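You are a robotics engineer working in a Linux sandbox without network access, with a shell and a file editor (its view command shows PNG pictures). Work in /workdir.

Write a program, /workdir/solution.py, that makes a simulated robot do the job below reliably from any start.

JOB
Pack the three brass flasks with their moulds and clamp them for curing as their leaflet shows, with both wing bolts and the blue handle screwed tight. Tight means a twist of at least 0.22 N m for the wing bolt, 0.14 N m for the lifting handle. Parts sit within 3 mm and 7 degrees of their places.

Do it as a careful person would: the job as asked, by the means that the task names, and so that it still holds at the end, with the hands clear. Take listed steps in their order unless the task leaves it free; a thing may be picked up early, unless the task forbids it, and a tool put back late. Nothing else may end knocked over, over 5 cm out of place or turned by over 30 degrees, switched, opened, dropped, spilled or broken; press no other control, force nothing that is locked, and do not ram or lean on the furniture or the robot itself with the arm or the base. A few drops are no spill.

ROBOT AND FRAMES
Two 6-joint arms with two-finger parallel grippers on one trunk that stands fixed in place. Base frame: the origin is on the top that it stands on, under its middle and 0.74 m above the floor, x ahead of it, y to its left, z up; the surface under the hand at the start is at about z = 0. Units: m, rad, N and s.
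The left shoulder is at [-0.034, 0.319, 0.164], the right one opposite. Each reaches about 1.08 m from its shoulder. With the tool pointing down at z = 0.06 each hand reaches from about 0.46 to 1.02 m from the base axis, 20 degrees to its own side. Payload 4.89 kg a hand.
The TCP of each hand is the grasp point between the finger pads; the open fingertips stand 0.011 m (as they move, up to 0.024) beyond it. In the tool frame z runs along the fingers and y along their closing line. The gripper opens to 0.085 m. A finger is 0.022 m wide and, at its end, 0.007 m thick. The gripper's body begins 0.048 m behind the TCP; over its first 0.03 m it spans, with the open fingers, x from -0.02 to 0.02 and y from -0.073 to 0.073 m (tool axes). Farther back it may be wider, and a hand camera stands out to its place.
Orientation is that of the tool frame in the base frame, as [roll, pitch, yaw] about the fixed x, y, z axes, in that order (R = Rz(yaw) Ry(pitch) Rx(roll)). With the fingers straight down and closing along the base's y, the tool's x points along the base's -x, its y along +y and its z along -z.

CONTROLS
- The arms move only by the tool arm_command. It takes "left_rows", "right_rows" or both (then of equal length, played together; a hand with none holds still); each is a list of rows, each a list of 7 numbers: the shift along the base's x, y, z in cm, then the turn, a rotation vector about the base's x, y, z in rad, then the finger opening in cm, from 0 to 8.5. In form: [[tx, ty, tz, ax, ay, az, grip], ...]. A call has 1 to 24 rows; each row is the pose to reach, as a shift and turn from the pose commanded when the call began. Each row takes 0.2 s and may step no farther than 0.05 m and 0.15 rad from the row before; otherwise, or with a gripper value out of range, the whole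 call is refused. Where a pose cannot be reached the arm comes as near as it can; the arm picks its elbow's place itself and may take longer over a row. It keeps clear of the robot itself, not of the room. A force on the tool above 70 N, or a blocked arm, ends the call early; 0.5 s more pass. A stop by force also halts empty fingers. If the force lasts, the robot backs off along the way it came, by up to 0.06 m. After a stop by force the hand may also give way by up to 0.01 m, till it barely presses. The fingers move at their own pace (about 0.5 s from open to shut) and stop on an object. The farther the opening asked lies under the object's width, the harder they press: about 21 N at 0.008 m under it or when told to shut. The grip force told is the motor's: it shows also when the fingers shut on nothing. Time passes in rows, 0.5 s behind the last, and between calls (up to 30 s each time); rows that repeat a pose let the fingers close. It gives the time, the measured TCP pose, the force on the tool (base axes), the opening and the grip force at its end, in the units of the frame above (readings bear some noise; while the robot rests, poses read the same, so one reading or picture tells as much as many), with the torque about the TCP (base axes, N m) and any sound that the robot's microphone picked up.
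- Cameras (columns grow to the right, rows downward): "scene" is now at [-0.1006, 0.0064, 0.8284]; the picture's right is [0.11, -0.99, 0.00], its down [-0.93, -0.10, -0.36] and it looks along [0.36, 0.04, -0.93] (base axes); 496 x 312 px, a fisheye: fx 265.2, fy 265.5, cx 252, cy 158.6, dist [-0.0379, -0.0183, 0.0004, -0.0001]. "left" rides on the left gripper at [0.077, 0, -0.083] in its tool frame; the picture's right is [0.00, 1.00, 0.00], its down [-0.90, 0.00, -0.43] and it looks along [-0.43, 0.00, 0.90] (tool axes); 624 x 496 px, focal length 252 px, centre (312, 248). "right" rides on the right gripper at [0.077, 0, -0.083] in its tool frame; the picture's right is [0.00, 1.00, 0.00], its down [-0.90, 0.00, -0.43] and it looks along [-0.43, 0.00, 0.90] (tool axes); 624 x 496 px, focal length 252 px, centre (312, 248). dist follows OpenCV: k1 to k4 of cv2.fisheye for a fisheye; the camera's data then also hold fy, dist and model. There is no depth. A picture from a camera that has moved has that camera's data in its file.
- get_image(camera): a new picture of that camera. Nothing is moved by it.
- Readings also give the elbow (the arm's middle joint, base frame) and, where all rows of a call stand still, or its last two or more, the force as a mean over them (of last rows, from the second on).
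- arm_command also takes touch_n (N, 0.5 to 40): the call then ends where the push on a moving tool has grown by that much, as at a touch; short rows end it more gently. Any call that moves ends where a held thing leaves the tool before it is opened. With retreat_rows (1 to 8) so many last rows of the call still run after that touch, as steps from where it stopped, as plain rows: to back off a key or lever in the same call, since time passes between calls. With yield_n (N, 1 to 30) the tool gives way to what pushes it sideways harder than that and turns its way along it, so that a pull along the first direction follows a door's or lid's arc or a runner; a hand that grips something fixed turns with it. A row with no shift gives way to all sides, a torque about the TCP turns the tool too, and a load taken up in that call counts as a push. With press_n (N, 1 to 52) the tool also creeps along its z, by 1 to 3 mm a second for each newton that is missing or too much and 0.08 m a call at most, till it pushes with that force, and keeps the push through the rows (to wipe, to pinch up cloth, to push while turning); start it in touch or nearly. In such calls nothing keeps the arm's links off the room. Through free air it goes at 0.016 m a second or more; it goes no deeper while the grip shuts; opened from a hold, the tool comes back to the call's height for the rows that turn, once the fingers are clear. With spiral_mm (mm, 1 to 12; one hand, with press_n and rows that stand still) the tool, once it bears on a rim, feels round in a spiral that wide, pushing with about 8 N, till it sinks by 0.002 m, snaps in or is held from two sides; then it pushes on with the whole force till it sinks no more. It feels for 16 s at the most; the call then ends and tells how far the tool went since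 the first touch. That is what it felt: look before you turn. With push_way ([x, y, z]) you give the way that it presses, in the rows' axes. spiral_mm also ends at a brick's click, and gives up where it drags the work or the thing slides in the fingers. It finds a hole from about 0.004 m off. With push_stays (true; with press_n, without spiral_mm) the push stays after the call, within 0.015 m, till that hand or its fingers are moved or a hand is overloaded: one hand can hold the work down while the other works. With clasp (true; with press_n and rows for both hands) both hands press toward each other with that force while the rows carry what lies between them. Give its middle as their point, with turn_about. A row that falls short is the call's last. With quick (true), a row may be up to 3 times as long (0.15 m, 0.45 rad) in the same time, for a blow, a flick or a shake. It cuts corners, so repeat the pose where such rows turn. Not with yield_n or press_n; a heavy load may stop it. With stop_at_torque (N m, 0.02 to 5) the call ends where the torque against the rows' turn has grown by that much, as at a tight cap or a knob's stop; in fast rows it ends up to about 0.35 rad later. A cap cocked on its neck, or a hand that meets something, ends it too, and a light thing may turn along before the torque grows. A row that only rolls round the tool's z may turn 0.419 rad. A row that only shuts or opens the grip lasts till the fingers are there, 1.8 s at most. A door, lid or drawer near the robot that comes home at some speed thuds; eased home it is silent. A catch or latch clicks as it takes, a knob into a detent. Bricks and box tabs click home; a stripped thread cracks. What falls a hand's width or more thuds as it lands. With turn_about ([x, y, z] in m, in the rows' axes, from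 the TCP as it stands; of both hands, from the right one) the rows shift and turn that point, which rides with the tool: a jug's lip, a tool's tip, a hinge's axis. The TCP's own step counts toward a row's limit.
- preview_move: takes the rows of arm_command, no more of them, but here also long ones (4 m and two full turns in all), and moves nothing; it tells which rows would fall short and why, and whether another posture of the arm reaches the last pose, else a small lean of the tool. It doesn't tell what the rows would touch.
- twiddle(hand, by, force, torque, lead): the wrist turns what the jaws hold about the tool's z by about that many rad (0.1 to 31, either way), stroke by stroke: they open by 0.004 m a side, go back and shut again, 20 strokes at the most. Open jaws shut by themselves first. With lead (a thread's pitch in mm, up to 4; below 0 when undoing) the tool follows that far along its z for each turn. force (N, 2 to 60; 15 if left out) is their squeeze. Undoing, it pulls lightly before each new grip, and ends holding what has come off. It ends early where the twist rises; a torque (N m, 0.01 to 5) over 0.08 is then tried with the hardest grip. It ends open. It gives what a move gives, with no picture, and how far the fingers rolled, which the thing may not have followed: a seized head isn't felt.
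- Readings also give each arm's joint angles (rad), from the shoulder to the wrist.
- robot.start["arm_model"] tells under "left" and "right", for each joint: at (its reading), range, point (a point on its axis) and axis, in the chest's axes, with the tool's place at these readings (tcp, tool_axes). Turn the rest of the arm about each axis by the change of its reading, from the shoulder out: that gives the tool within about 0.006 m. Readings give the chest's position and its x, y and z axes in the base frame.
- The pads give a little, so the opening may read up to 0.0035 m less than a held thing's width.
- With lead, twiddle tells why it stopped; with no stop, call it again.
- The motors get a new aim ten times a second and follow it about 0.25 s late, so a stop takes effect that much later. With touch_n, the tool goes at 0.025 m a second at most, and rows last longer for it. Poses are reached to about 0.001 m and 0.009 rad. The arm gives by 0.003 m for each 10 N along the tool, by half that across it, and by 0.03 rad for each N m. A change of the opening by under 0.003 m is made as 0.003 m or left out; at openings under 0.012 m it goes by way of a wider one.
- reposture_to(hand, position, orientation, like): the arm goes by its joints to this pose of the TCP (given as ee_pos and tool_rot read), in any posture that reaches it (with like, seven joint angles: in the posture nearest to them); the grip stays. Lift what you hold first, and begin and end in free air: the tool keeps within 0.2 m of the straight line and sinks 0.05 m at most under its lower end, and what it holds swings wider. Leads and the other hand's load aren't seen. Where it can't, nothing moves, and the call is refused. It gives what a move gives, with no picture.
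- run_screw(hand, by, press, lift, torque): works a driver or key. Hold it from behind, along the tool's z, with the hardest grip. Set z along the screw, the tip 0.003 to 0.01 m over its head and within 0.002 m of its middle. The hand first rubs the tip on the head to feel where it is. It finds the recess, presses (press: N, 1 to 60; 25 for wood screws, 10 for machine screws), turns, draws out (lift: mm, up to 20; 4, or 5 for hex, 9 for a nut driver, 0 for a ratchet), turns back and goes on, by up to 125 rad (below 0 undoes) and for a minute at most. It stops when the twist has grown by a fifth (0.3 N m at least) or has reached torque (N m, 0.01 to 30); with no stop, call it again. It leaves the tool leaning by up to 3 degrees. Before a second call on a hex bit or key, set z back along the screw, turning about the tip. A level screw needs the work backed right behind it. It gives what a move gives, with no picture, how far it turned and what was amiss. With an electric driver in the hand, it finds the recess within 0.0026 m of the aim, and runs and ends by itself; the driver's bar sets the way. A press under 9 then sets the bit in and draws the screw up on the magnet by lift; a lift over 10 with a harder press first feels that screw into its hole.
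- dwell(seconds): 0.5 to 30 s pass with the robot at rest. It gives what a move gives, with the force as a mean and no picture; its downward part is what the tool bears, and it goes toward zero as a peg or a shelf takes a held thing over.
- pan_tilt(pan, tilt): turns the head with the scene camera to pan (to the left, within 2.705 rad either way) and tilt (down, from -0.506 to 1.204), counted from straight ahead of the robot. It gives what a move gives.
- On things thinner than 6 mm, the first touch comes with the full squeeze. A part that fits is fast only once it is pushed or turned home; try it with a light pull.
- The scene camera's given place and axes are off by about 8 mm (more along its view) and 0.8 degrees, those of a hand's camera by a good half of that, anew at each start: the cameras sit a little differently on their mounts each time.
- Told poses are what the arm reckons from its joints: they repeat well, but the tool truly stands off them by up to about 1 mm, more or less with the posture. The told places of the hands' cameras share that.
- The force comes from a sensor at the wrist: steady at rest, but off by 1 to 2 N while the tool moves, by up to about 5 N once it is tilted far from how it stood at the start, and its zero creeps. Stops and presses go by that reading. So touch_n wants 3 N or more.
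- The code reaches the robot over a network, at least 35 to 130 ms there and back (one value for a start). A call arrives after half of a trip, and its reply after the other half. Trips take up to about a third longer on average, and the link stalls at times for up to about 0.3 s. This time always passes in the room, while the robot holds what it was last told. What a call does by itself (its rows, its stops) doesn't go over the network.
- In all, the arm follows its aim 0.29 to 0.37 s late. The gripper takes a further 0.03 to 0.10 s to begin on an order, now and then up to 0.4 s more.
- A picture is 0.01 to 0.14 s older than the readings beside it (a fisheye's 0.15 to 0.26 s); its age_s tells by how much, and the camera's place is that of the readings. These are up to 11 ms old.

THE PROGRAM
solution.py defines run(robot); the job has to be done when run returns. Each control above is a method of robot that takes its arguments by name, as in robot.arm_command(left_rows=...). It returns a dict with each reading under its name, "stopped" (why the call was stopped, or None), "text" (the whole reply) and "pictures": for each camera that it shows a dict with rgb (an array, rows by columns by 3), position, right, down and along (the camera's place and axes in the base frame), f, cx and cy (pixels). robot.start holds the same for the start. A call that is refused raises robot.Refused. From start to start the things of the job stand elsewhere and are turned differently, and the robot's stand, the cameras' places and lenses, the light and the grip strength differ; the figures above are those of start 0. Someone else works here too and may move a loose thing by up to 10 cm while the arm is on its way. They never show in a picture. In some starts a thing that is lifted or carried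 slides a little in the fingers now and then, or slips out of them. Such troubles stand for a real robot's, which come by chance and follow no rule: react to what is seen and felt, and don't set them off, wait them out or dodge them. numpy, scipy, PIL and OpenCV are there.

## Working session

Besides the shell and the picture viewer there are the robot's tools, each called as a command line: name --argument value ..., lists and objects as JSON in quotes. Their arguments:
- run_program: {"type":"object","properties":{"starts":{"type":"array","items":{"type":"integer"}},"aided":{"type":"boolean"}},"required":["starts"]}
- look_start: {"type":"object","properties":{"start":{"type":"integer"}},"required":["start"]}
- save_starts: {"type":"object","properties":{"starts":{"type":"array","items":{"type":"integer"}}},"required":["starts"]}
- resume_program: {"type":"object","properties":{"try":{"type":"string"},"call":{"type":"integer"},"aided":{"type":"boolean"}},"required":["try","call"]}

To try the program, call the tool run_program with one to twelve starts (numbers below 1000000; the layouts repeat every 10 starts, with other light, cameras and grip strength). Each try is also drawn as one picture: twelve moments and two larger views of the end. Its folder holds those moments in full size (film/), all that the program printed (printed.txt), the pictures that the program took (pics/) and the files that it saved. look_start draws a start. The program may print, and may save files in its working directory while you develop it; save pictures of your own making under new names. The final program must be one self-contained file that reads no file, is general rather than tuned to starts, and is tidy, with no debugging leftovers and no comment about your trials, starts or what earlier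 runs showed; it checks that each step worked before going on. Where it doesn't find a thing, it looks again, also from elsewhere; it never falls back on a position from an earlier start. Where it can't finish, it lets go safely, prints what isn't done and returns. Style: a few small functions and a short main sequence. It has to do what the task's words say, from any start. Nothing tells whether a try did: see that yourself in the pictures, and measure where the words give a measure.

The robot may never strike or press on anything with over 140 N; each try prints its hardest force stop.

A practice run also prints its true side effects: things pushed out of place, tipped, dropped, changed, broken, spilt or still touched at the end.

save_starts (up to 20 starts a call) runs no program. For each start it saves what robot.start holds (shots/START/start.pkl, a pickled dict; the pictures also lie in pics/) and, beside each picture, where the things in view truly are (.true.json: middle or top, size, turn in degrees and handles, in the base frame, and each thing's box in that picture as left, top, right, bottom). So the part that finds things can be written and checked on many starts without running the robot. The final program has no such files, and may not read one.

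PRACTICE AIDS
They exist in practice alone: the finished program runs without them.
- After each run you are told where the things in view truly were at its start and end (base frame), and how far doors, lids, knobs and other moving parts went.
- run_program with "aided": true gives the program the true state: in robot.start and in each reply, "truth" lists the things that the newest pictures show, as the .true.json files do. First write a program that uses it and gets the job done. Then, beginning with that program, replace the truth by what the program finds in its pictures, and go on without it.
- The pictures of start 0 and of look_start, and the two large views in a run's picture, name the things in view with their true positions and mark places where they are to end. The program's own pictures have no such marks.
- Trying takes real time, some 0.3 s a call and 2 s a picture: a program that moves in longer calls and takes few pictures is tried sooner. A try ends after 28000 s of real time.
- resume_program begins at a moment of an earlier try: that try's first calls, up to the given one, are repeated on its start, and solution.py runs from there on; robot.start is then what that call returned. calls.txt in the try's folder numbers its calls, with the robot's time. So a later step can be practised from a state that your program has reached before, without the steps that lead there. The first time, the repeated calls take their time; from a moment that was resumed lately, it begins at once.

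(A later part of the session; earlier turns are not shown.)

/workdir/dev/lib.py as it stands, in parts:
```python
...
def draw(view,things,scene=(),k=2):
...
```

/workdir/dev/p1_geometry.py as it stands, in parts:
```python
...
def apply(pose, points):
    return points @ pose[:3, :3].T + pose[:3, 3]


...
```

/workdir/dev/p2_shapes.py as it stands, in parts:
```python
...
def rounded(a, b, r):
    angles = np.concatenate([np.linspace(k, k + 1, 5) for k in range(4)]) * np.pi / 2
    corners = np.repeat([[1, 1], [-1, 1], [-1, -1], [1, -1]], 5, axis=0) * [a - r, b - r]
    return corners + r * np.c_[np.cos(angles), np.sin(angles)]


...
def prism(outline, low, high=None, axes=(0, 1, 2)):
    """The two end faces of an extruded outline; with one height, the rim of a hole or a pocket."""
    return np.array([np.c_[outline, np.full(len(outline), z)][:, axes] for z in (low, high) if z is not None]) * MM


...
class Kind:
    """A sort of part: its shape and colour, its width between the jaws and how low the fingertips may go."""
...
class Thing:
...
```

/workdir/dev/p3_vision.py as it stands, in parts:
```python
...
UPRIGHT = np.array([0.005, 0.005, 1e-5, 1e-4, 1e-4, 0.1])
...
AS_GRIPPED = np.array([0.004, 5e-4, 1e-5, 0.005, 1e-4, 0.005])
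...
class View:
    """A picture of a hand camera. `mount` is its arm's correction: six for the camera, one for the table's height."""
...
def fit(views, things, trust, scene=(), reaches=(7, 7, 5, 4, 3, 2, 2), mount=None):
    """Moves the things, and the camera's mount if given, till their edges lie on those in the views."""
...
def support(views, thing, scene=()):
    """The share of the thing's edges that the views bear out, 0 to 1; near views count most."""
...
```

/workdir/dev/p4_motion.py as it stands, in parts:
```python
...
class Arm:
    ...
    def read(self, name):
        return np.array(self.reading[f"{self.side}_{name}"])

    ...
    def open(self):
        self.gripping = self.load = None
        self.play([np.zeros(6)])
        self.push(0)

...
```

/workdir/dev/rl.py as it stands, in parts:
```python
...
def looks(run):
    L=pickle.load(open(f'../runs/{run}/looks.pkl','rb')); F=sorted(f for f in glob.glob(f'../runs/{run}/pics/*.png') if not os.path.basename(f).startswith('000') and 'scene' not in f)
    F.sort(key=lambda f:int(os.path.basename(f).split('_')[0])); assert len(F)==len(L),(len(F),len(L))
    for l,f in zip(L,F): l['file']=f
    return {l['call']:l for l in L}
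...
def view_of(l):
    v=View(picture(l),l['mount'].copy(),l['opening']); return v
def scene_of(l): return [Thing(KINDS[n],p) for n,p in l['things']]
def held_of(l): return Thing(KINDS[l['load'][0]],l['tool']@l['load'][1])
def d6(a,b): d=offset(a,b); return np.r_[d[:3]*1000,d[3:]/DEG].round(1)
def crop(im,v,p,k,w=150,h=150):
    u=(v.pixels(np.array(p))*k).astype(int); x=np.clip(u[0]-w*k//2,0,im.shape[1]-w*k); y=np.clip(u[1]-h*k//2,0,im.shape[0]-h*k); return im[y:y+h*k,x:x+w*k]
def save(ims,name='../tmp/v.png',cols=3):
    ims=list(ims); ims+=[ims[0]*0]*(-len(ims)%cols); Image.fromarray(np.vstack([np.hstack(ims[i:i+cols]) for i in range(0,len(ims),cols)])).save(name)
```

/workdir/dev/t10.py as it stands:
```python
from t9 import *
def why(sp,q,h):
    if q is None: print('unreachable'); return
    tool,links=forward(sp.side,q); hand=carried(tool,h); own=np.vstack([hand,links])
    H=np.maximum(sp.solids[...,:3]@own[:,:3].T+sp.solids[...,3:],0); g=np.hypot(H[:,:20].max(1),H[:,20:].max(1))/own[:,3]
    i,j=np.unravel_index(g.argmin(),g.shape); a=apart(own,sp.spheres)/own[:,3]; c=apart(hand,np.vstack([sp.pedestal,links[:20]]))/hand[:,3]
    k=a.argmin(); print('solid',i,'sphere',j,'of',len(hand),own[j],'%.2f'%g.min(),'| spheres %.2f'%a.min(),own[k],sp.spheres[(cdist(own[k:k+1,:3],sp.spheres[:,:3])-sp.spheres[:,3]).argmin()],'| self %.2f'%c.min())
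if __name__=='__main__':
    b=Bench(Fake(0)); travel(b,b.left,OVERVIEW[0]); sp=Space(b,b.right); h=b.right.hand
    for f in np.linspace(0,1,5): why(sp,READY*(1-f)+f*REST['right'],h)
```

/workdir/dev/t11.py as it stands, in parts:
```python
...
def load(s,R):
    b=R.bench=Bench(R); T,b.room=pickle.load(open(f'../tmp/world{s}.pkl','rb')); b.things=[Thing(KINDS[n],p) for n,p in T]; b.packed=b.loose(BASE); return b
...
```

View /workdir/tmp/v.png

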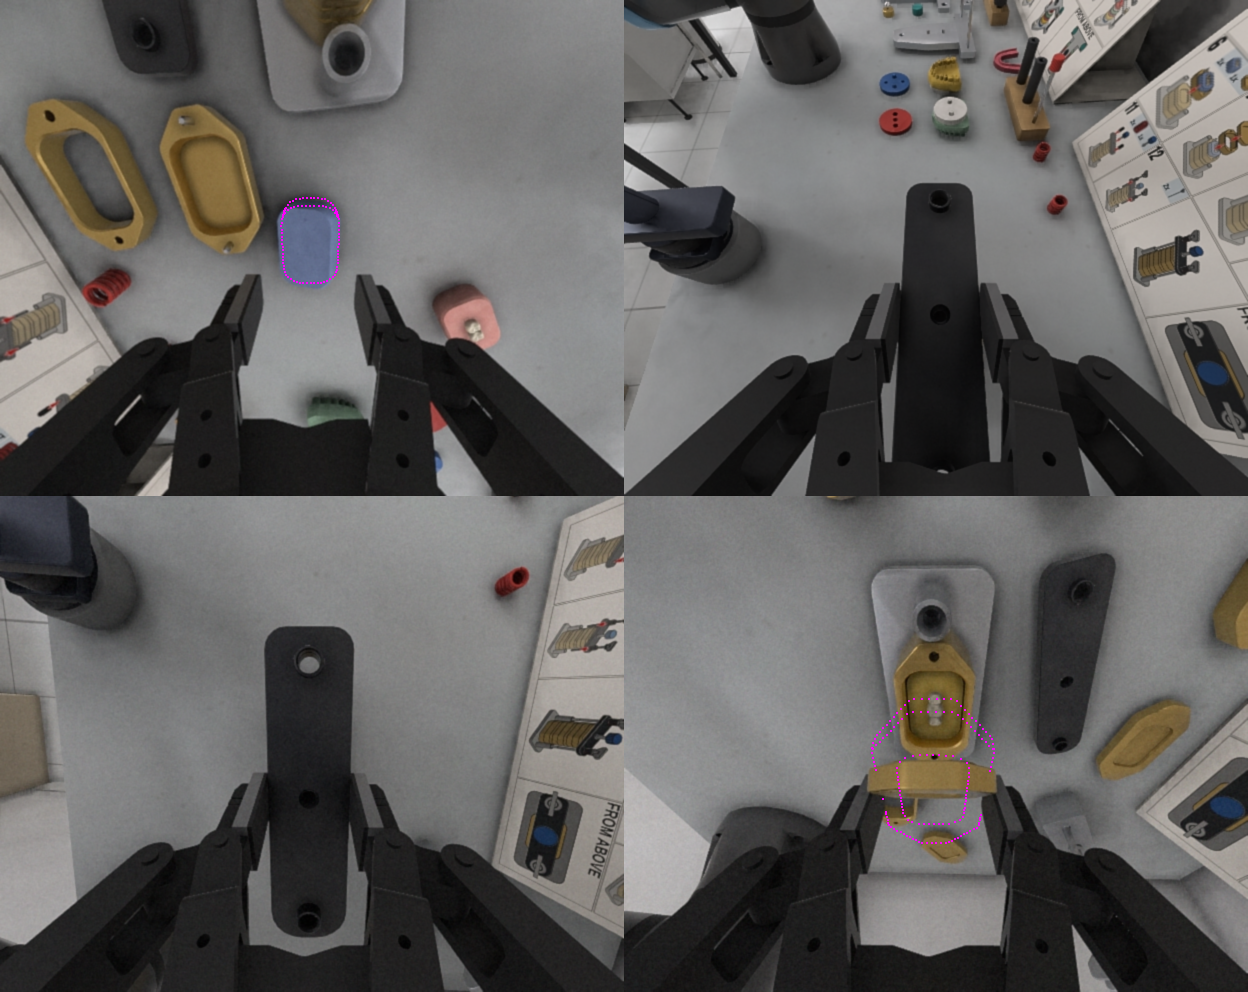

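```bash
cd /workdir/runs; grep -v "refit base 0.3 s" 022_start5/log.txt | sed -n '/== lid/,/== pressure/p' | cut -c1-200 | grep -v "install [a-z ]* [0-9.]* on carrier\|0.4 s 0"
```

```text
  94  175.4 == lid upper half 15
  97  183.1 refit lid s 0.83 moved [ 1.4 -2.2  0.6] err [-0.2 -0.9  0. ] yaw -0.4 tilt 0
 101  190.1 take lid left cost 2.3 tilt 16 aside 0 w 0.0479 g 38.2
 104  193.6 sight_load left FAILED the lid has shifted in the fingers
 104  193.6 install  lid upper half 15 FAILED the lid has shifted in the fingers
 110  203.7 put_back left 
 125  224.3 recognise 6 views, missing []
 127  236.9 refit lid s 0.82 moved [-0.3 -0.1 -0. ] err [-0.1 -0.7  0. ] yaw -0.3 tilt 0
 131  243.9 take lid left cost 1.9 tilt 16 aside 0 w 0.0479 g 37.6
 134  247.4 sight_load left s 0.34/0.76 slid [  2.7  -0.1   1.   -0.3 -17.3] (free [  2.7   1.  -17.3]) miss [-0.4  0.1  0. ] err [-0.1 -1.5 -0. ] yaw -0.3 tilt 17
 136  252.3 set_down left True miss [ 0.2 -0.3  0.3 -0.3  0.3 -0.2] F [ 1.3  0.9 -2.4]
 139  254.8 == lower half lid 9.05
 142  258.5 refit lower half s 0.79 moved [ 0.1 -0.3  0. ] err [ 0.7 -0.8 -0.4] yaw 0.5 tilt 0
 146  265.4 take lower half left cost 0.2 tilt -0 aside 0 w 0.0479 g 37.9
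 149  268.9 sight_load left s 0.68/0.68 slid [-0.1 -0.  -0.   0.1 -0. ] (free [-0.1 -0.2 -0. ]) miss [ 0.1 -0.2 -0.3] err [-0.2 -1.2  0.4] yaw 0.3 tilt 0
 151  273.4 set_down left True miss [-0.1  0.1  0.9 -0.1 -0.1 -0.1] F [-0.5  0.7 -0.9]
 154  275.9 == blue mould lower half 7
 157  282.9 refit blue mould s 0.80 moved [-0.4 -0.1  0.3] err [-0.3 -0.7  0. ] yaw -0.3 tilt 0
 161  290.2    ! left stopped in row 5 (left hand): the held thing left the tool; the commanded pose is now the measured one [] [-0.4, 0.1, -0.4]
 161  290.2    play failed: the blue mould is not between the fingers miss [-0.2  0.3 -0.7 -0.1 -0.2  0.1] F [-0.4  0.1 -0.4] at [387.6 134.6  90.3] q [0.4, 0.04, 2.25, 2.29, 1.57, 1.95] 
 161  290.2 take  blue mould  FAILED the blue mould is not between the fingers
 161  290.2 install  blue mould lower half 7 FAILED the blue mould is not between the fingers
 177  313.4 recognise 6 views, missing []
 180  326.9 refit blue mould s 0.79 moved [-0.1 -0.2  0.9] err [ 0.9 -0.1  0. ] yaw -0.5 tilt 0
 184  333.8 take blue mould left cost 1.2 tilt 8 aside 0 w 0.0385 g 37.1
 186  337.1 sight_load left s 0.52/0.75 slid [ 0.9 -0.1 -1.   0.  -4.2] (free [ 0.9 -1.  -4.2]) miss [-0.5  0.  -0.2] err [ 0.2 -0.4  0.8] yaw 0.2 tilt 1
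 188  341.4 set_down left False miss [-0.4 -0.1  1.9 -0.1  0.2  0. ] F [-1.   0.6  0. ]
 191  344.1 sight_load left s 0.51/0.74 slid [ 0.6 -0.  -0.2  0.  -2.3] (free [ 0.6 -0.2 -2.3]) miss [ 0.1 -0.4  0.3] err [ 0.1 -0.2  1.2] yaw 0.5 tilt 1
 193  348.4 set_down left True miss [ 0.5 -0.1  1.7  0.1  0.2 -0.2] F [-0.9 -0.1  0. ]
 196  350.9 == upper half lower half 19
 198  353.3 refit upper half s 0.83 moved [ 0.3 -0.   0.1] err [-0.1 -0.5 -0. ] yaw -0.4 tilt 0
 202  360.4 take upper half left cost 0.1 tilt -0 aside 0 w 0.0479 g 37.4
 205  363.7 sight_load left s 0.69/0.76 slid [-0.4 -0.1  0.  -0.   0. ] (free [-0.7 -0.3  1.1]) miss [-0.5  0.1 -0.3] err [ 0.4 -1.1 -0.4] yaw 0.2 tilt 0
 207  368.4 set_down left True miss [-0.4 -0.4  0.  -0.1 -0.   0.3] F [-0.4  0.1 -1.5]
 210  370.9 == lid upper half 15
 213  378.4 refit lid s 0.81 moved [-0.1  0.1 -0.1] err [ 0.5 -1.1  0.1] yaw 0.4 tilt 0
 217  385.4 take lid left cost 0.9 tilt -0 aside 0 w 0.0479 g 37.3
 219  387.8 sight_load left s 0.75/0.78 slid [ 0.6 -0.1 -0.  -0.  -0. ] (free [ 0.1 -0.8  0.5]) miss [ 0.3  0.7 -0.4] err [ 0.1 -0.3  0.6] yaw -0.3 tilt 0
 221  392.4 set_down left True miss [ 0.2  0.8  0.3  0.  -0.1  0.1] F [-0.3  0.3 -1.8]
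 224  394.9 == lower half lid 9.05
 227  398.6 refit lower half s 0.74 moved [-0.   0.1  0.1] err [ 0.5 -0.7 -0.4] yaw 0.1 tilt 0
 231  405.6 take lower half left cost 0.0 tilt -0 aside 0 w 0.0479 g 37.4
 234  409.4 sight_load left s 0.68/0.67 slid [ 0.2 -0.1 -0.   0.  -0. ] (free [ 0.2 -0.2 -0.1]) miss [ 0.3  0.3 -0.2] err [ 0.3 -0.7  0.6] yaw 0.4 tilt 0
 236  414.1 set_down left True miss [ 0.8 -0.3  0.6  0.  -0.1  0.1] F [-0.8 -0.1 -1.4]
 239  416.6 == pink mould lower half 7
 242  421.1 refit pink mould s 0.53 moved [ 0.1 -0.8  0.3] err [ 0.2 -2.   0. ] yaw -0.1 tilt 0
 246  428.1 take pink mould left cost 5.2 tilt 32 aside 0 w 0.0385 g 37.5
 250  433.2 sight_load left s 0.43/0.69 slid [ 0.6 -0.   2.2  0.  -1.4] (free [ 0.6  2.2 -1.4]) miss [-0.2  0.4 -0.1] err [-0.1 -1.   2.1] yaw 0.3 tilt 1
 252  437.5 set_down left False miss [ 0.1 -0.4  2.3 -0.2 -0.1 -0.1] F [0.2 0.  0.9]
 255  440.1 sight_load left s 0.54/0.71 slid [ 0.8  0.   0.2  0.  -2. ] (free [ 0.8  0.2 -2. ]) miss [-0.3 -0.2 -0.2] err [-0.1 -0.6  2. ] yaw 0.4 tilt 0
 257  444.5 set_down left False miss [ 0.1 -1.   2.2 -0.1  0.1 -0. ] F [0.3 0.3 0.8]
 260  447.0 sight_load left s 0.52/0.68 slid [ 0.7  0.   0.   0.  -1.7] (free [ 0.7  0.  -1.7]) miss [ 0.  -0.2  0.1] err [-0.1 -0.7  2.4] yaw 0.4 tilt 0
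 262  451.4 set_down left False miss [ 0.  -0.6  2.  -0.1  0.2  0.1] F [0.5 0.6 1.2]
 265  453.9 sight_load left s 0.55/0.71 slid [ 0.4 -0.   0.  -0.  -1.5] (free [ 0.4  0.  -1.5]) miss [0.1 0.2 0.4] err [ 0.1 -0.8  2.5] yaw 0.4 tilt 0
 267  458.3 set_down left False miss [ 0.6 -0.1  2.5  0.2  0.1 -0.1] F [0.9 0.5 1.3]
 270  460.9 sight_load left s 0.53/0.67 slid [ 1.2  0.1 -2.6  0.  -5.6] (free [ 1.2 -2.6 -5.6]) miss [-0.6  0.1 -0.2] err [-0.3 -0.1 -0.8] yaw 0.4 tilt 0
 272  465.1 set_down left False miss [ 0.4  0.2  6.1 -0.3 -0.6  0.3] F [ 0.4  1.2 -0.5]
 275  467.7 sight_load left s 0.38/0.71 slid [-1.9 -0.   3.   0.1  8.9] (free [-1.9  3.   8.9]) miss [ 0.5 -0.  -0.1] err [ 0.2 -0.   1.9] yaw 0.3 tilt 11
 277  472.3 set_down left False miss [ 0.1 -1.1  2.  -0.2  0.1  0.1] F [0.6 0.5 1. ]
 278  473.4 install  pink mould lower half 7 FAILED the pink mould does not go into its place
 285  484.2 put_back left 
 300  503.4 recognise 6 views, missing []
 303  516.1 refit pink mould s 0.91 moved [ 0.5 -0.1  1.2] err [ 0.8 -0.3  0. ] yaw -0.5 tilt 0
 307  523.1    ! left stopped in row 5 (left hand): the held thing left the tool; the commanded pose is now the measured one [] [-0.3, 0.6, -0.7]
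 307  523.1    play failed: the pink mould is not between the fingers miss [ 0.8  0.1 -0.4  0.3 -0.2 -0. ] F [-0.3  0.6 -0.7] at [131.3  -3.3  92.2] q [0.67, -0.06, 2.61, 2.7, 0.89, 1.8] 
 307  523.1 take  pink mould  FAILED the pink mould is not between the fingers
 307  523.1 install  pink mould lower half 7 FAILED the pink mould is not between the fingers
 322  545.8 recognise 6 views, missing []
 324  557.4 refit pink mould s 0.75 moved [-0.2 -0.3 -0.1] err [-0.3 -0.6  0. ] yaw -0.0 tilt 0
 328  564.9 take pink mould left cost 19.4 tilt -40 aside -35 w 0.0385 g 36.9
 331  568.8 sight_load left s 0.77/0.81 slid [-0.4 -0.2  0.   0.  -0. ] (free [-2.3  1.7 12.1]) miss [0.1 0.6 0.3] err [-0.  -0.2 -0.5] yaw -0.6 tilt 0
 333  573.1 set_down left True miss [ 0.1 -0.6 -0.4  0.   0.  -0.2] F [0.8 1.  1.2]
 336  575.7 == upper half lower half 19
 338  578.5 refit upper half s 0.82 moved [-0.5 -0.1  0. ] err [ 0.6 -1.3 -0. ] yaw 0.1 tilt 0
 342  585.4    ! left stopped in row 5 (left hand): the held thing left the tool; the commanded pose is now the measured one [] [-0.2, 0.2, 0.0]
 342  585.4    play failed: the upper half is not between the fingers miss [ 0.1 -0.2 -0.  -0.1 -0.1 -0.2] F [-0.2  0.2  0. ] at [466.7 -73.5  79.3] q [0.67, 0.49, 1.68, 2.17, 1.57, 2.31] 
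 342  585.4 take  upper half  FAILED the upper half is not between the fingers
 342  585.4 install  upper half lower half 19 FAILED the upper half is not between the fingers
 357  607.5 recognise 6 views, missing []
 359  618.1 refit upper half s 0.79 moved [-0.4  0.3  0. ] err [ 0.6 -0.8 -0. ] yaw 0.2 tilt 0
 363  625.1 take upper half left cost 0.5 tilt -0 aside 0 w 0.0479 g 37.9
 365  627.7 sight_load left s 0.70/0.82 slid [-0.4 -0.1 -0.8  0.1  1.2] (free [-0.4 -0.8  1.2]) miss [-0.5 -0.2  0.3] err [ 0.5 -1.  -0.4] yaw 0.2 tilt 1
 367  632.3 set_down left True miss [ 0.2 -0.2 -0.2 -0.4 -0.2 -0.1] F [-0.4  0.1 -1.9]
 370  634.9 == lid upper half 15
 372  640.7 refit lid s 0.82 moved [0.1 0.3 0.1] err [-0.4 -1.   0.1] yaw 0.5 tilt 0
 376  647.7 take lid left cost 0.9 tilt -0 aside 0 w 0.0479 g 37.0
 378  650.6 sight_load left s 0.74/0.76 slid [ 0.3 -0.1 -0.   0.  -0. ] (free [ 0.  -0.6  0.5]) miss [-0.4  0.1 -0. ] err [-0.3 -0.5  0.1] yaw -0.5 tilt 0
 380  655.1 set_down left True miss [-0.3 -0.1  0.3 -0.2 -0.1 -0.1] F [-0.1  0.1 -1.1]
 383  657.7 == pressure plate lid 9.05
```

```bash
cd /workdir/runs; grep -l "left the tool" */log.txt */printed.txt 2>/dev/null; grep -h -B1 "left the tool" */log.txt | cut -c1-140; sed -n '88,94p;135,141p' 022_start8/calls.txt | tr '\n' ';'; grep -v "refit base 0.3 s" 022_start2/log.txt | sed -n '/== pressure/,$p' | cut -c1-175 | grep -v " stroke "
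```

```text
012_start8/log.txt
020_start8/log.txt
022_start5/log.txt
022_start8/log.txt
 229  387.6 refit pressure plate s 0.70 moved [-0.2 -0.   0.1] err [-0.1  1.  -0. ] yaw 0.2 tilt 0
 233  394.2    ! left stopped in row 5 (left hand): the held thing left the tool; the commanded pose is now the measured one  [-0.1, -0.1, 0
--
 615 1042.8 stroke left wing bolt 3.14 0.14 idle 2/1 0.12:5/3 0.56:5/3 0.56:5/4 0.56:5/3 0.56:6/3 0.52:5/2 0.26:5/2 at [313.1 -97.8 215.1] F
 624 1053.5    ! left stopped in row 1 (left hand): the held thing left the tool; the commanded pose is now the measured one [] [-0.5, 0.3, 
--
 157  282.9 refit blue mould s 0.80 moved [-0.4 -0.1  0.3] err [-0.3 -0.7  0. ] yaw -0.3 tilt 0
 161  290.2    ! left stopped in row 5 (left hand): the held thing left the tool; the commanded pose is now the measured one [] [-0.4, 0.1, 
--
 303  516.1 refit pink mould s 0.91 moved [ 0.5 -0.1  1.2] err [ 0.8 -0.3  0. ] yaw -0.5 tilt 0
 307  523.1    ! left stopped in row 5 (left hand): the held thing left the tool; the commanded pose is now the measured one [] [-0.3, 0.6, 
--
 338  578.5 refit upper half s 0.82 moved [-0.5 -0.1  0. ] err [ 0.6 -1.3 -0. ] yaw 0.1 tilt 0
 342  585.4    ! left stopped in row 5 (left hand): the held thing left the tool; the commanded pose is now the measured one [] [-0.2, 0.2, 
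--
  92  182.2 take lid left cost 12.9 tilt 24 aside -35 w 0.0481 g 30.2
  93  184.2    ! left stopped in row 4 (left hand): the held thing left the tool; the commanded pose is now the measured one [] [-0.4, -0.4,
--
 139  261.8 take blue mould left cost 0.1 tilt -0 aside 0 w 0.0384 g 26.6
 140  264.2    ! left stopped in row 7 (left hand): the held thing left the tool; the commanded pose is now the measured one [] [-0.2, -0.2,
88 175.0 s get_image;89 177.8 s arm_command;90 179.3 s arm_command;91 180.4 s arm_command;92 182.2 s arm_command;93 184.2 s arm_command;94 185.3 s arm_command;135 255.2 s get_image;136 257.4 s arm_command;137 258.9 s arm_command;138 260.1 s arm_command;139 261.8 s arm_command;140 264.2 s arm_command;141 265.3 s arm_command; 210  353.2 == pressure plate lid 9.05
 213  357.0 refit pressure plate s 0.72 moved [ 0.1 -0.6 -0.5] err [1.1 0.6 0. ] yaw -0.4 tilt 0
 217  363.4 take pressure plate left cost 0.2 tilt -0 aside 0 w 0.0380 g 33.6
 220  366.9 sight_load left s 0.73/0.72 slid [-0.2  0.2  0.  -0.   0. ] (free [-2.4 -0.2 -0.9]) miss [-0.  -0.2 -0.4] err [ 1.5  1.2 -0.3] yaw -0.3 tilt 0
 222  371.6 set_down left True miss [-0.1 -0.4  0.4 -0.1  0.   0. ] F [ 0.2 -0.8 -2.2]
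 225  374.1 refit pressure plate 0.4 s 0.77 moved [ 0.1 -0.4  0.1] err [ 0.8  1.3 -0.8] yaw -0.3 tilt 0
 225  374.1 install pressure plate lid 9.05 on carrier [-1.   1.3 -0.2] on base [-1.6  0.7  0.6]
 225  374.1 == spring pressure plate 14 -60
 228  377.8 refit spring s 0.78 moved [ 0.1  0.3 -1.2] err [ 1.3  0.3 -0.2] yaw -37.8 tilt 0
 232  384.1 take spring left cost 0.1 tilt -0 aside 0 w 0.0208 g 32.2
 234  386.5 sight_load left s 0.62/0.74 slid [-1.8  0.2  0.8 -0.1  4.8] (free [-1.8  0.8  4.8]) miss [0.4 0.1 0.4] err [0.4 0.3 0.1] yaw -38.1 tilt 0
 234  386.5 refit pressure plate 0.3 s 0.74 moved [-0.  -0.1 -0. ] 
 236  390.6 set_down left False miss [ 0.1 -0.1  8.3 -0.   0.1  0.1] F [-0.1 -0.2  0.3]
 239  393.0 sight_load left s 0.73/0.73 slid [ 0.2 -0.   0.  -0.  -0. ] (free [ 0.1 -6.7  6.4]) miss [-0.1  0.  -0.4] err [ 1.  -0.3  0.5] yaw -38.1 tilt 5
 239  393.0 refit pressure plate 0.3 s 0.73 moved [-0.  -0.1 -0. ] 
 241  397.1 set_down left True miss [ 0.2 -0.5  7.9 -0.   0.1  0.1] F [-0.3  0.   1.1]
 244  399.6 refit pressure plate 0.3 s 0.75 moved [-0.  -0.1 -0. ] 
 244  399.6 refit spring 0.4 s 0.67 moved [-0.4  0.3 -2.7] err [ 0.8 -0.1 -1. ] yaw -41.1 tilt 0
 244  399.6 install spring pressure plate 14 -60 on carrier [17.4 57.8 -2.7] on base [15.7 58.3 -2.2]
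 244  399.6 == spring pressure plate 14 60
 246  402.9 refit spring s 0.78 moved [-0.3  0.1 -0.3] err [ 0.6  0.2 -0.2] yaw 44.1 tilt 0
 250  409.2 take spring left cost 0.1 tilt -0 aside 0 w 0.0208 g 33.2
 252  412.8 sight_load left s 0.71/0.75 slid [ 0.2  0.2 -0.  -0.   0. ] (free [-2.9 -0.   8.2]) miss [-0.4  0.4  0.1] err [ 0.1 -0.8  0. ] yaw 40.6 tilt 0
 252  412.8 refit pressure plate 0.3 s 0.67 moved [ 0.  -0.1 -0. ] 
 254  416.9 set_down left True miss [ 0.4 -0.4  7.2  0.1 -0.1 -0.1] F [-0.4  0.3  0.9]
 257  419.4 refit pressure plate 0.3 s 0.76 moved [ 0. -0.  0.] 
 257  419.4 refit spring 0.4 s 0.64 moved [-0.4 -0.6 -0.9] err [ 0.1  0.7 -1. ] yaw 40.7 tilt 0
 257  419.4 install spring pressure plate 14 60 on carrier [-18.3 -57.9  -1. ] on base [-19.9 -57.5  -0.4]
 257  419.4 == handle pressure plate 11.8
 261  427.8 refit handle s 0.98 moved [-0.6  0.5 -0.1] 
 265  434.2 take handle left cost 9.6 tilt 8 aside 0 w 0.0336 g 36.5
 268  438.6 sight_load left s 0.75/0.82 slid [-0.2  0.2  0.  -0.1 -0. ] (free [ 1.1  1.3 -0.3]) miss [ 0.   0.1 -0.1] 
 268  438.6 refit pressure plate 0.3 s 0.71 moved [-0.1 -0.5 -0.1] 
 270  443.2 set_down left True miss [-0.2 -0.8  0.  -0.   0.   0.1] F [-0.1 -1.   1.3]
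 273  445.7 refit pressure plate 0.3 s 0.64 moved [ 0.2  0.2 -0.1] 
 273  445.7 refit handle 0.4 s 0.82 moved [-0.1  0.2  0.8] 
 273  445.7 install handle pressure plate 11.8 on carrier [  -0.2   -0.8 -179. ] on base [  -1.8   -0.8 -178.6]
 273  445.7 == handle 0.22
 275  449.3 find_screw handle s 0.84 moved [ 0.3 -0.2 -2.1] 
 403  589.0 tighten handle 0.22 low@26:-108 fla@31:-108 upp@39:-108 fla@51:-108 low@69:-108 upp@82:-108 fla@94:-108 low@112:-109 upp@125:-109 fla@137:-109 pre@151:-109 cla@168
 403  589.0 == wing bolt base 58 -60
 405  593.1 refit wing bolt s 0.82 moved [ 0.6 -0.8  0.3] err [ 1.  -1.3  0.5] yaw 0.1 tilt 1
 409  599.5 take wing bolt left cost 1.2 tilt 8 aside 0 w 0.0440 g 40.0
 419  623.0 refit pressure plate 0.3 s 0.72 moved [ 0.3 -0.3 -0.8] 
 419  623.0 refit pressure plate 0.3 s 0.70 moved [ 0.2  0.3 -0.1] 
 419  623.0 sight_bolt left s 0.79 change [ 0.9  1.6  0.1  1.2 -0.6 -0.1] other right 
 423  632.2 set_down left True miss [ 0.  -0.7 -0.  -0.1 -0.3 -0. ] F [-0.3 -0.1  0.7]
 426  634.7 refit pressure plate 0.3 s 0.56 moved [0.5 0.1 0.2] 
 426  634.7 refit wing bolt 0.4 s 0.74 moved [-0.1  3.5  0. ] 
 426  634.7 install wing bolt base 58 -60 on carrier [ 17.9  63.6 177.6] on base [ 17.9  63.6 177.6]
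 426  634.7 == wing bolt base 58 60
 428  638.7 refit wing bolt s 0.77 moved [-0.1 -0.6  0.9] 
 432  645.7 take wing bolt left cost 2.8 tilt 32 aside 0 w 0.0440 g 39.9
 441  668.6 refit pressure plate 0.3 s 0.68 moved [-0.1  0.1  0.4] 
 441  668.6 refit pressure plate 0.3 s 0.76 moved [-0. -0.  0.] 
 441  668.6 sight_bolt left s 0.81 change [ 0.1 -1.   0.1  0.  -0.3 -0.3] other right 
 445  677.8 set_down left False miss [ 0.4 -1.1  6.4 -0.2 -0.1 -0.2] F [ 0.6 -2.3  1.6]
 455  699.9 refit pressure plate 0.3 s 0.67 moved [-0.1 -0.   0.3] 
 455  699.9 refit pressure plate 0.3 s 0.71 moved [ 0.  0. -0.] 
 455  699.9 sight_bolt left s 0.85 change [-0.5 -1.8  0.  -0.7  0.2 -0.4] other right 
 459  708.8 set_down left False miss [-0.   0.   7.1  0.  -0.1  0. ] F [ 0.7 -1.7  1.8]
 471  732.7 refit pressure plate 0.3 s 0.67 moved [-0.1  0.1  0.4] 
 471  732.7 refit pressure plate 0.3 s 0.71 moved [ 0.  0. -0.] 
 471  732.7 sight_bolt left s 0.87 change [-0.5 -1.6  0.  -0.7  0.2 -0.2] other right 
 475  741.7 set_down left False miss [ 1.1 -1.5  6.8 -0.5 -0.  -0. ] F [ 0.3 -1.9  1.4]
 485  763.7 refit pressure plate 0.3 s 0.68 moved [-0.  -0.   0.3] 
 485  763.7 refit pressure plate 0.3 s 0.67 moved [-0.1  0.   0.1] 
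 485  763.7 sight_bolt left s 0.88 change [-1.  -3.6 -0.  -1.4  0.4 -0.1] other right 
 489  772.8 set_down left False miss [-1.5  0.1  3.1  0.1  0.2 -0.1] F [ 0.4 -1.8  1.4]
 499  795.1 refit pressure plate 0.3 s 0.65 moved [ 0.1 -0.1 -0.1] 
 499  795.1 refit pressure plate 0.3 s 0.66 moved [ 0.3 -0.  -0.1] 
 499  795.1 sight_bolt left s 0.89 change [-0.3 -0.6 -0.  -0.5  0.2 -0. ] other right 
 503  804.4 set_down left True miss [-0.5 -0.3  2.4  0.1  0.2  0.2] F [ 0.3 -1.6  1.5]
 506  807.0 refit pressure plate 0.3 s 0.58 moved [-1.9  0.5  1.4] 
 506  807.0 refit wing bolt 0.4 s 0.76 moved [-1.8  0.7  2.3] 
 506  807.0 install wing bolt base 58 60 on carrier [ -17.   -56.5 -174.4] on base [ -17.   -56.5 -174.4]
 506  807.0 == wing bolt 0.14
 508  810.8 find_screw wing bolt s 0.66 moved [ 1.1 -4.1 -0.1] 
 653  980.2 tighten wing bolt 0.14 low@26:-108 fla@31:-107 upp@39:-107 fla@51:-107 low@69:-108 upp@82:-108 fla@94:-107 low@112:-108 upp@125:-107 fla@137:-107 pre@152:-107 cla@
 653  980.2 == wing bolt 0.32
 656  986.9 find_screw wing bolt s 0.69 moved [-0.2 -0.5  0.8] 
 764 1127.6 tighten wing bolt 0.32 low@26:-108 fla@31:-107 upp@39:-108 fla@51:-108 low@69:-108 upp@82:-108 fla@94:-107 low@112:-108 upp@125:-108 fla@137:-107 pre@151:-107 cla@
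 764 1127.6 == wing bolt 0.32
 766 1132.4 find_screw wing bolt s 0.68 moved [ 0.4 -0.5  0.8] 
 776 1145.4 tighten wing bolt 0.32 low@26:-108 fla@31:-107 upp@39:-108 fla@51:-108 low@69:-108 upp@82:-108 fla@94:-107 low@112:-108 upp@125:-108 fla@137:-107 pre@151:-107 cla@
 779 1156.6 end
```

```bash
cd /workdir/dev; cat t11.py | head -40; cat > t32.py <<'E'
from rl import *
# first in-hand views of moulds, straight from the grip
D=[]
for s in (0,2,3,4,6,7,9):
    L=looks(f'022_start{s}'); prev=None
    for c,l in L.items():
        if l['load'] and 'mould' in l['load'][0] and not prev['load'] and (s,c) not in ((3,121),):
            if len([d for d in D if d[0]==s])<3: D.append((s,c,view_of(l),held_of(l).pose,view_of(prev),[t for t in scene_of(prev) if t.kind.name==l['load'][0]][0].pose))
        prev=l
pickle.dump([(s,c,v.__dict__,p,w.__dict__,q) for s,c,v,p,w,q in D],open('../tmp/moulds.pkl','wb'))
ims=[crop(draw(v,[],k=4),v,apply(p,np.array([.02,0,.015])),4,100,80) for s,c,v,p,w,q in D[:8]]+[crop(draw(w,[],k=4),w,apply(q,np.array([0,0,.015])),4,100,80) for s,c,v,p,w,q in D[:4]]
save(ims,cols=3); print(len(D))
E
python3 t32.py
```

```text
from t10 import *
import lib
KINDS={k.name:k for k in [*KIT,BOLT,RACK]}
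def load(s,R):
    b=R.bench=Bench(R); T,b.room=pickle.load(open(f'../tmp/world{s}.pkl','rb')); b.things=[Thing(KINDS[n],p) for n,p in T]; b.packed=b.loose(BASE); return b
class V: pass
def look(arm): v=V(); v.tool=arm.aim; return v
def sb(bench,arm):
    bolt = arm.aim @ arm.load.pose
    angles = [(heading(arm.aim) / DEG + way * yaw, tilt) for yaw in (90, 120, 60, 140, 40) for way in (1, -1) for tilt in (40, 25)]
    v=views_from(bench, bench.other(arm), vantages(bolt[:3, 3], 0.3, angles), 1)[0]; rest(bench,bench.other(arm))
    out.append('side%+.0f'%(((heading(v.tool)-heading(arm.aim))/DEG+180)%360-180))
def stub():
    sd=lib.set_down; lib.set_down=lambda *a:sd(*a) or True
    Arm.look=look; Arm.feel_for_hole=lambda a:None; lib.sight_load=lambda a:a.look(); lib.find_screw=lambda v,t:None; lib.sight_bolt=sb; lib.fit=lambda *a,**k:None; lib.support=lambda *a,**k:1
    def sv(b): room=b.room; b.room=Bench(b.left.robot).room; travel(b,b.left,OVERVIEW[0]); swing(b,b.right,READY); rest(b,b.right); b.room=room; rest(b,b.left); out.append('rv%d'%len(views_from(b,b.right,vantages(b.packed[0].place),9)))
    lib.survey=sv; lib.recover=lambda b:None
    n=[0]; do=lib.draw_out
    def draw_out(b,arm,path):
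        t=min(b.things,key=lambda t:norm(t.place[:2]-path[4][:2,3])); w=(path[5]-path[4])[:3,3]; do(b,arm,path); t.pose=shift(*w*(1-.012/norm(w)))@t.pose; out.append('DRAW%s%s yaw%.0f tilt%.0f'%(arm.side[0],w.round(3),heading(path[0])/DEG,np.arccos(-path[0][2,2])/DEG))
    lib.draw_out=draw_out
    def st(arm,kind,angle,torque):
        arm.roll(angle,0); n[0]+=1; return n[0]%2==0
    lib.stroke=st
    tk=lib.take
    def take(b,t,p):
        sp=Space(b,p.arm,REST[b.other(p.arm).side]); tl=np.arcsin(-p.grip[0,2]); d=(p.grip-grip_on(t.kind,tl))[:3,3]*1000; pin=sp.pinch_at(approach(t.pose@p.spin@p.grip,p.aside),hand_spheres(p.opening))
        out.append(t.kind.name[:3]+('R' if p.arm.side=='right' else '')+('%+.0f'%(tl/DEG) if abs(tl)>.01 else '')+('x%.0f'%d[0] if abs(d[0])>1 else '')+('s' if p.aside else '')+('^' if d[2]>1 else '')+('n' if p.opening<t.kind.width+.008 else '')+('(%.0f)'%pin if pin>2.5 else ''))
        return tk(b,t,p)
    lib.take=take; tg=lib.reach_screw
    def gs(b,t): a,x=tg(b,t); out.append('turn:'+a.side[0]); return a,x
    lib.reach_screw=gs
out=[]
if __name__=='__main__':
  stub()
  for s in map(int,sys.argv[1:]):
    R=Fake(s); b=load(s,R); out.clear(); t0=time.time()
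    try: pack_and_clamp(b); res='ok'
    except Failed as e: res='FAIL '+str(e)
    print(s,res,'t %.0f cpu %.0f'%(R.t,time.time()-t0),' '.join(out),flush=True)
18
```

View /workdir/tmp/v.png

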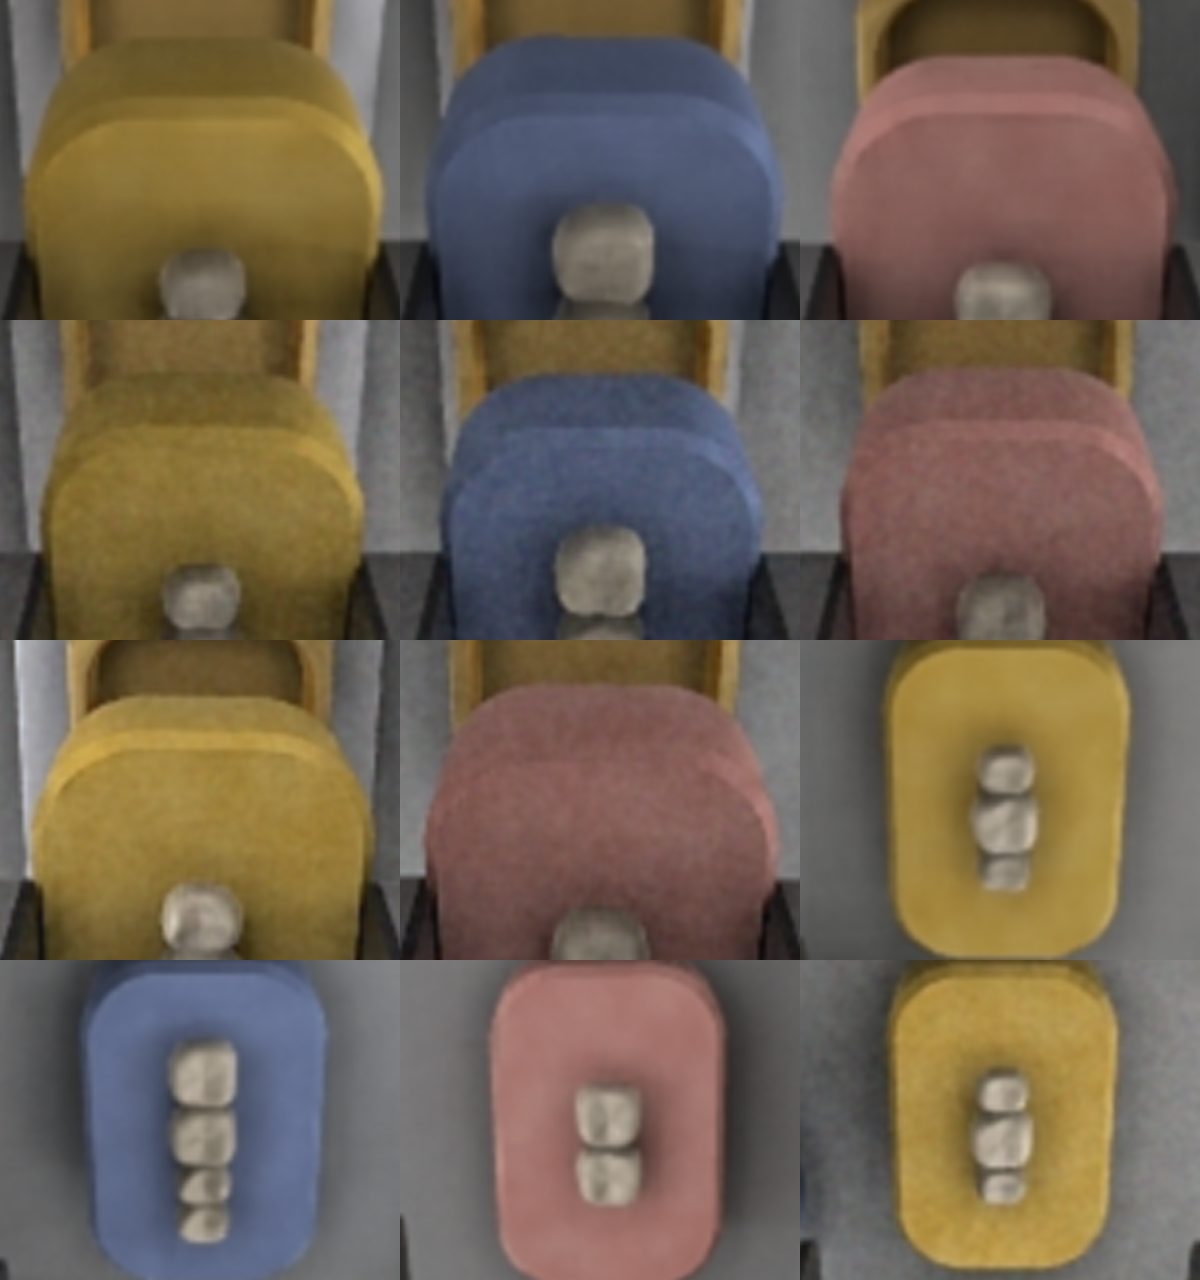

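```bash
cd /workdir/dev; cat > t33.py <<'E'
from rl import *
from scipy.optimize import minimize
def mk(d): v=View.__new__(View); v.__dict__=d; return v
D=[(s,c,mk(v),p,mk(w),q) for s,c,v,p,w,q in pickle.load(open('../tmp/moulds.pkl','rb'))]
def kind(p):
    a,b,r,z0,z1,c,z2=p
    return Kind('m',(0,0,0),[prism(rounded(a,b,r),z0,z1),prism(rounded(a-c,b-c,r-c),z2)],width=38.5,tip=13)
def score(p,show=False):
    k=kind(p); S=[]
    for s,c,v,P,w,Q in D:
        t=Thing(k,P); fit([v],[t],AS_GRIPPED,(),(7,5,3,2,2)); u=Thing(k,Q); fit([w],[u],UPRIGHT,(),(4,2,2))
        S.append((support([v],t),support([w],u),*d6(P,t.pose)[:2]))
    S=np.array(S)
    if show: print(S.round(2).T)
    return S[:,:2].mean()
p=np.array([29.5,19.4,12.8,2.5,17.7,1.5,19.2]); best=score(p); print(best)
for step in (0.8,0.4,0.2,0.1):
  for rep in range(2):
    for i in range(7):
        for sg in (1,-1):
            while True:
                q=p.copy(); q[i]+=sg*step; sc=score(q)
                if sc>best: p,best=q,sc
                else: break
  print(step,p,best,flush=True)
score(p,True)
E
time python3 t33.py
```

```text
0.5086672161250856
0.8 [30.3 19.4 12.8  0.9 17.7  1.5 19.2] 0.6489364340957696
0.4 [30.3 19.8 13.6  0.5 17.3  1.5 19.2] 0.7167145922700441
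0.2 [30.3 19.8 13.6  0.7 17.3  1.5 19.2] 0.717992442206345
0.1 [30.1 19.9 13.3  0.6 17.3  1.5 19.3] 0.7314940972734021
[[ 0.8   0.79  0.79  0.77  0.8   0.81  0.81  0.74  0.7   0.69  0.68  0.61  0.69  0.59  0.67  0.65  0.72  0.7 ]
 [ 0.82  0.83  0.7   0.81  0.8   0.79  0.5   0.82  0.73  0.81  0.76  0.7   0.77  0.75  0.71  0.72  0.74  0.56]
 [-0.   -0.1   0.1   0.5   0.6   0.4   0.    0.   -0.3   0.1   0.2  -0.1  -0.2  -0.   -0.4   0.5   0.5  -0.6 ]
 [ 0.9   0.6  -1.1   1.3   1.4   0.5  -0.8   1.5  -1.4   1.4   1.4   1.6   2.    0.9   0.9   1.3   1.   -1.8 ]]
real	0m24.663s
user	0m24.675s
sys	0m0.112s
```

```bash
cd /workdir/dev; sed -i 's/^p=np.array(\[29.5.*$/p=np.array([29.5,19.4,12.8,0,17.3,1.8,19.2]); best=score(p,True); print(best)/; s/for step in (0.8,0.4,0.2,0.1)/for step in (0.3,0.15)/; s/\*d6(P,t.pose)\[:2\]/(inv(P)@t.pose)[0,3]*1000,(inv(Q)@u.pose)[0,3]*1000/' t33.py; python3 t33.py
```

```text
[[ 0.49  0.4   0.41  0.53  0.49  0.48  0.54  0.41  0.46  0.38  0.41  0.42  0.35  0.46  0.4   0.48  0.43  0.39]
 [ 0.51  0.55  0.55  0.58  0.59  0.61  0.47  0.52  0.46  0.57  0.48  0.49  0.57  0.55  0.43  0.46  0.52  0.42]
 [-0.23  0.21 -0.31 -0.95 -1.08 -0.11 -0.28 -0.65 -0.73 -0.87 -0.7  -1.48 -1.54 -0.84 -0.76 -0.61 -0.59 -1.32]
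 [ 0.13 -0.34 -0.89  0.14  0.14 -0.2  -0.1   0.44 -0.57 -0.19 -0.67 -0.6  -0.41 -0.2   0.19  0.06  0.05 -1.33]]
0.47849003707192916
0.3 [30.1 19.7 12.8 -0.  17.   1.5 19.2] 0.7266907889451071
0.15 [29.95 19.7  12.65 -0.   17.45  1.5  19.5 ] 0.7361239391654172
[[ 0.8   0.79  0.78  0.8   0.83  0.83  0.8   0.76  0.69  0.68  0.69  0.61  0.68  0.61  0.66  0.66  0.76  0.75]
 [ 0.81  0.83  0.73  0.84  0.81  0.83  0.49  0.86  0.71  0.79  0.76  0.68  0.77  0.74  0.67  0.69  0.74  0.55]
 [-0.83 -0.47 -1.04 -1.3  -1.5  -0.52 -0.72 -1.42 -1.34 -1.35 -1.38 -1.51 -1.97 -0.96 -0.92 -1.3  -1.01 -1.85]
 [-0.14 -0.88 -1.27 -0.03 -0.31 -0.59 -0.65  0.58 -1.01 -0.61 -0.97 -0.79 -0.8  -0.66  0.28 -0.   -0.36 -1.48]]
```

```bash
cd /workdir/dev; python3 - <<'E'
s=open('t33.py').read()
s=s.replace("return S[:,:2].mean()","return S[:,:2].mean()-0.1*(S[:,2]-S[:,3]).mean()**2")
s=s[:s.index("p=np.array([29.5")]+'''
for p0 in ([29.95,19.7,12.65,0,17.45,1.5,19.5],[29.6,19.5,12.6,1,18.5,1.5,20.5]):
    r=minimize(lambda p:-score(p),p0,method='Nelder-Mead',options=dict(initial_simplex=np.vstack([p0,p0+np.diag([-.3,-.2,.4,.7,.7,.2,.7])]),maxfev=220))
    print(r.x,r.fun); score(r.x,True)
'''
open('t33.py','w').write(s)
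E
time python3 t33.py
```

```text
[29.637  19.4661 12.5303  2.4742 18.9528  1.5971 20.9724] -0.7361079642420605
[[ 0.81  0.81  0.79  0.8   0.82  0.83  0.78  0.77  0.72  0.67  0.7   0.6   0.67  0.59  0.67  0.68  0.75  0.74]
 [ 0.81  0.81  0.77  0.82  0.81  0.86  0.52  0.85  0.71  0.8   0.77  0.68  0.77  0.73  0.65  0.69  0.71  0.65]
 [ 0.32  0.66 -0.19 -0.17 -0.35  0.6   0.1  -0.28 -0.11 -0.09 -0.12 -0.39 -0.83  0.25  0.33 -0.08  0.22 -0.59]
 [ 0.62 -0.07 -0.81  0.75  0.48  0.18 -0.73  1.27 -0.17  0.22 -0.16 -0.06 -0.03  0.13  1.01  0.8   0.48 -1.2 ]]
[29.7024 19.5412 12.7306  1.9172 18.6474  1.488  20.6162] -0.7344919730298336
[[ 0.81  0.81  0.79  0.78  0.82  0.83  0.79  0.78  0.71  0.68  0.72  0.62  0.69  0.6   0.67  0.66  0.75  0.74]
 [ 0.81  0.82  0.76  0.85  0.81  0.84  0.48  0.86  0.71  0.8   0.77  0.69  0.77  0.74  0.67  0.71  0.71  0.66]
 [ 0.06  0.43 -0.37 -0.41 -0.61  0.37 -0.08 -0.53 -0.38 -0.37 -0.38 -0.64 -1.07 -0.01  0.05 -0.37 -0.02 -0.84]
 [ 0.44 -0.25 -0.91  0.58  0.31  0.01 -0.67  1.11 -0.36  0.03 -0.35 -0.23 -0.21 -0.05  0.86  0.61  0.29 -1.36]]
real	1m34.230s
user	1m30.761s
sys	0m0.105s
```

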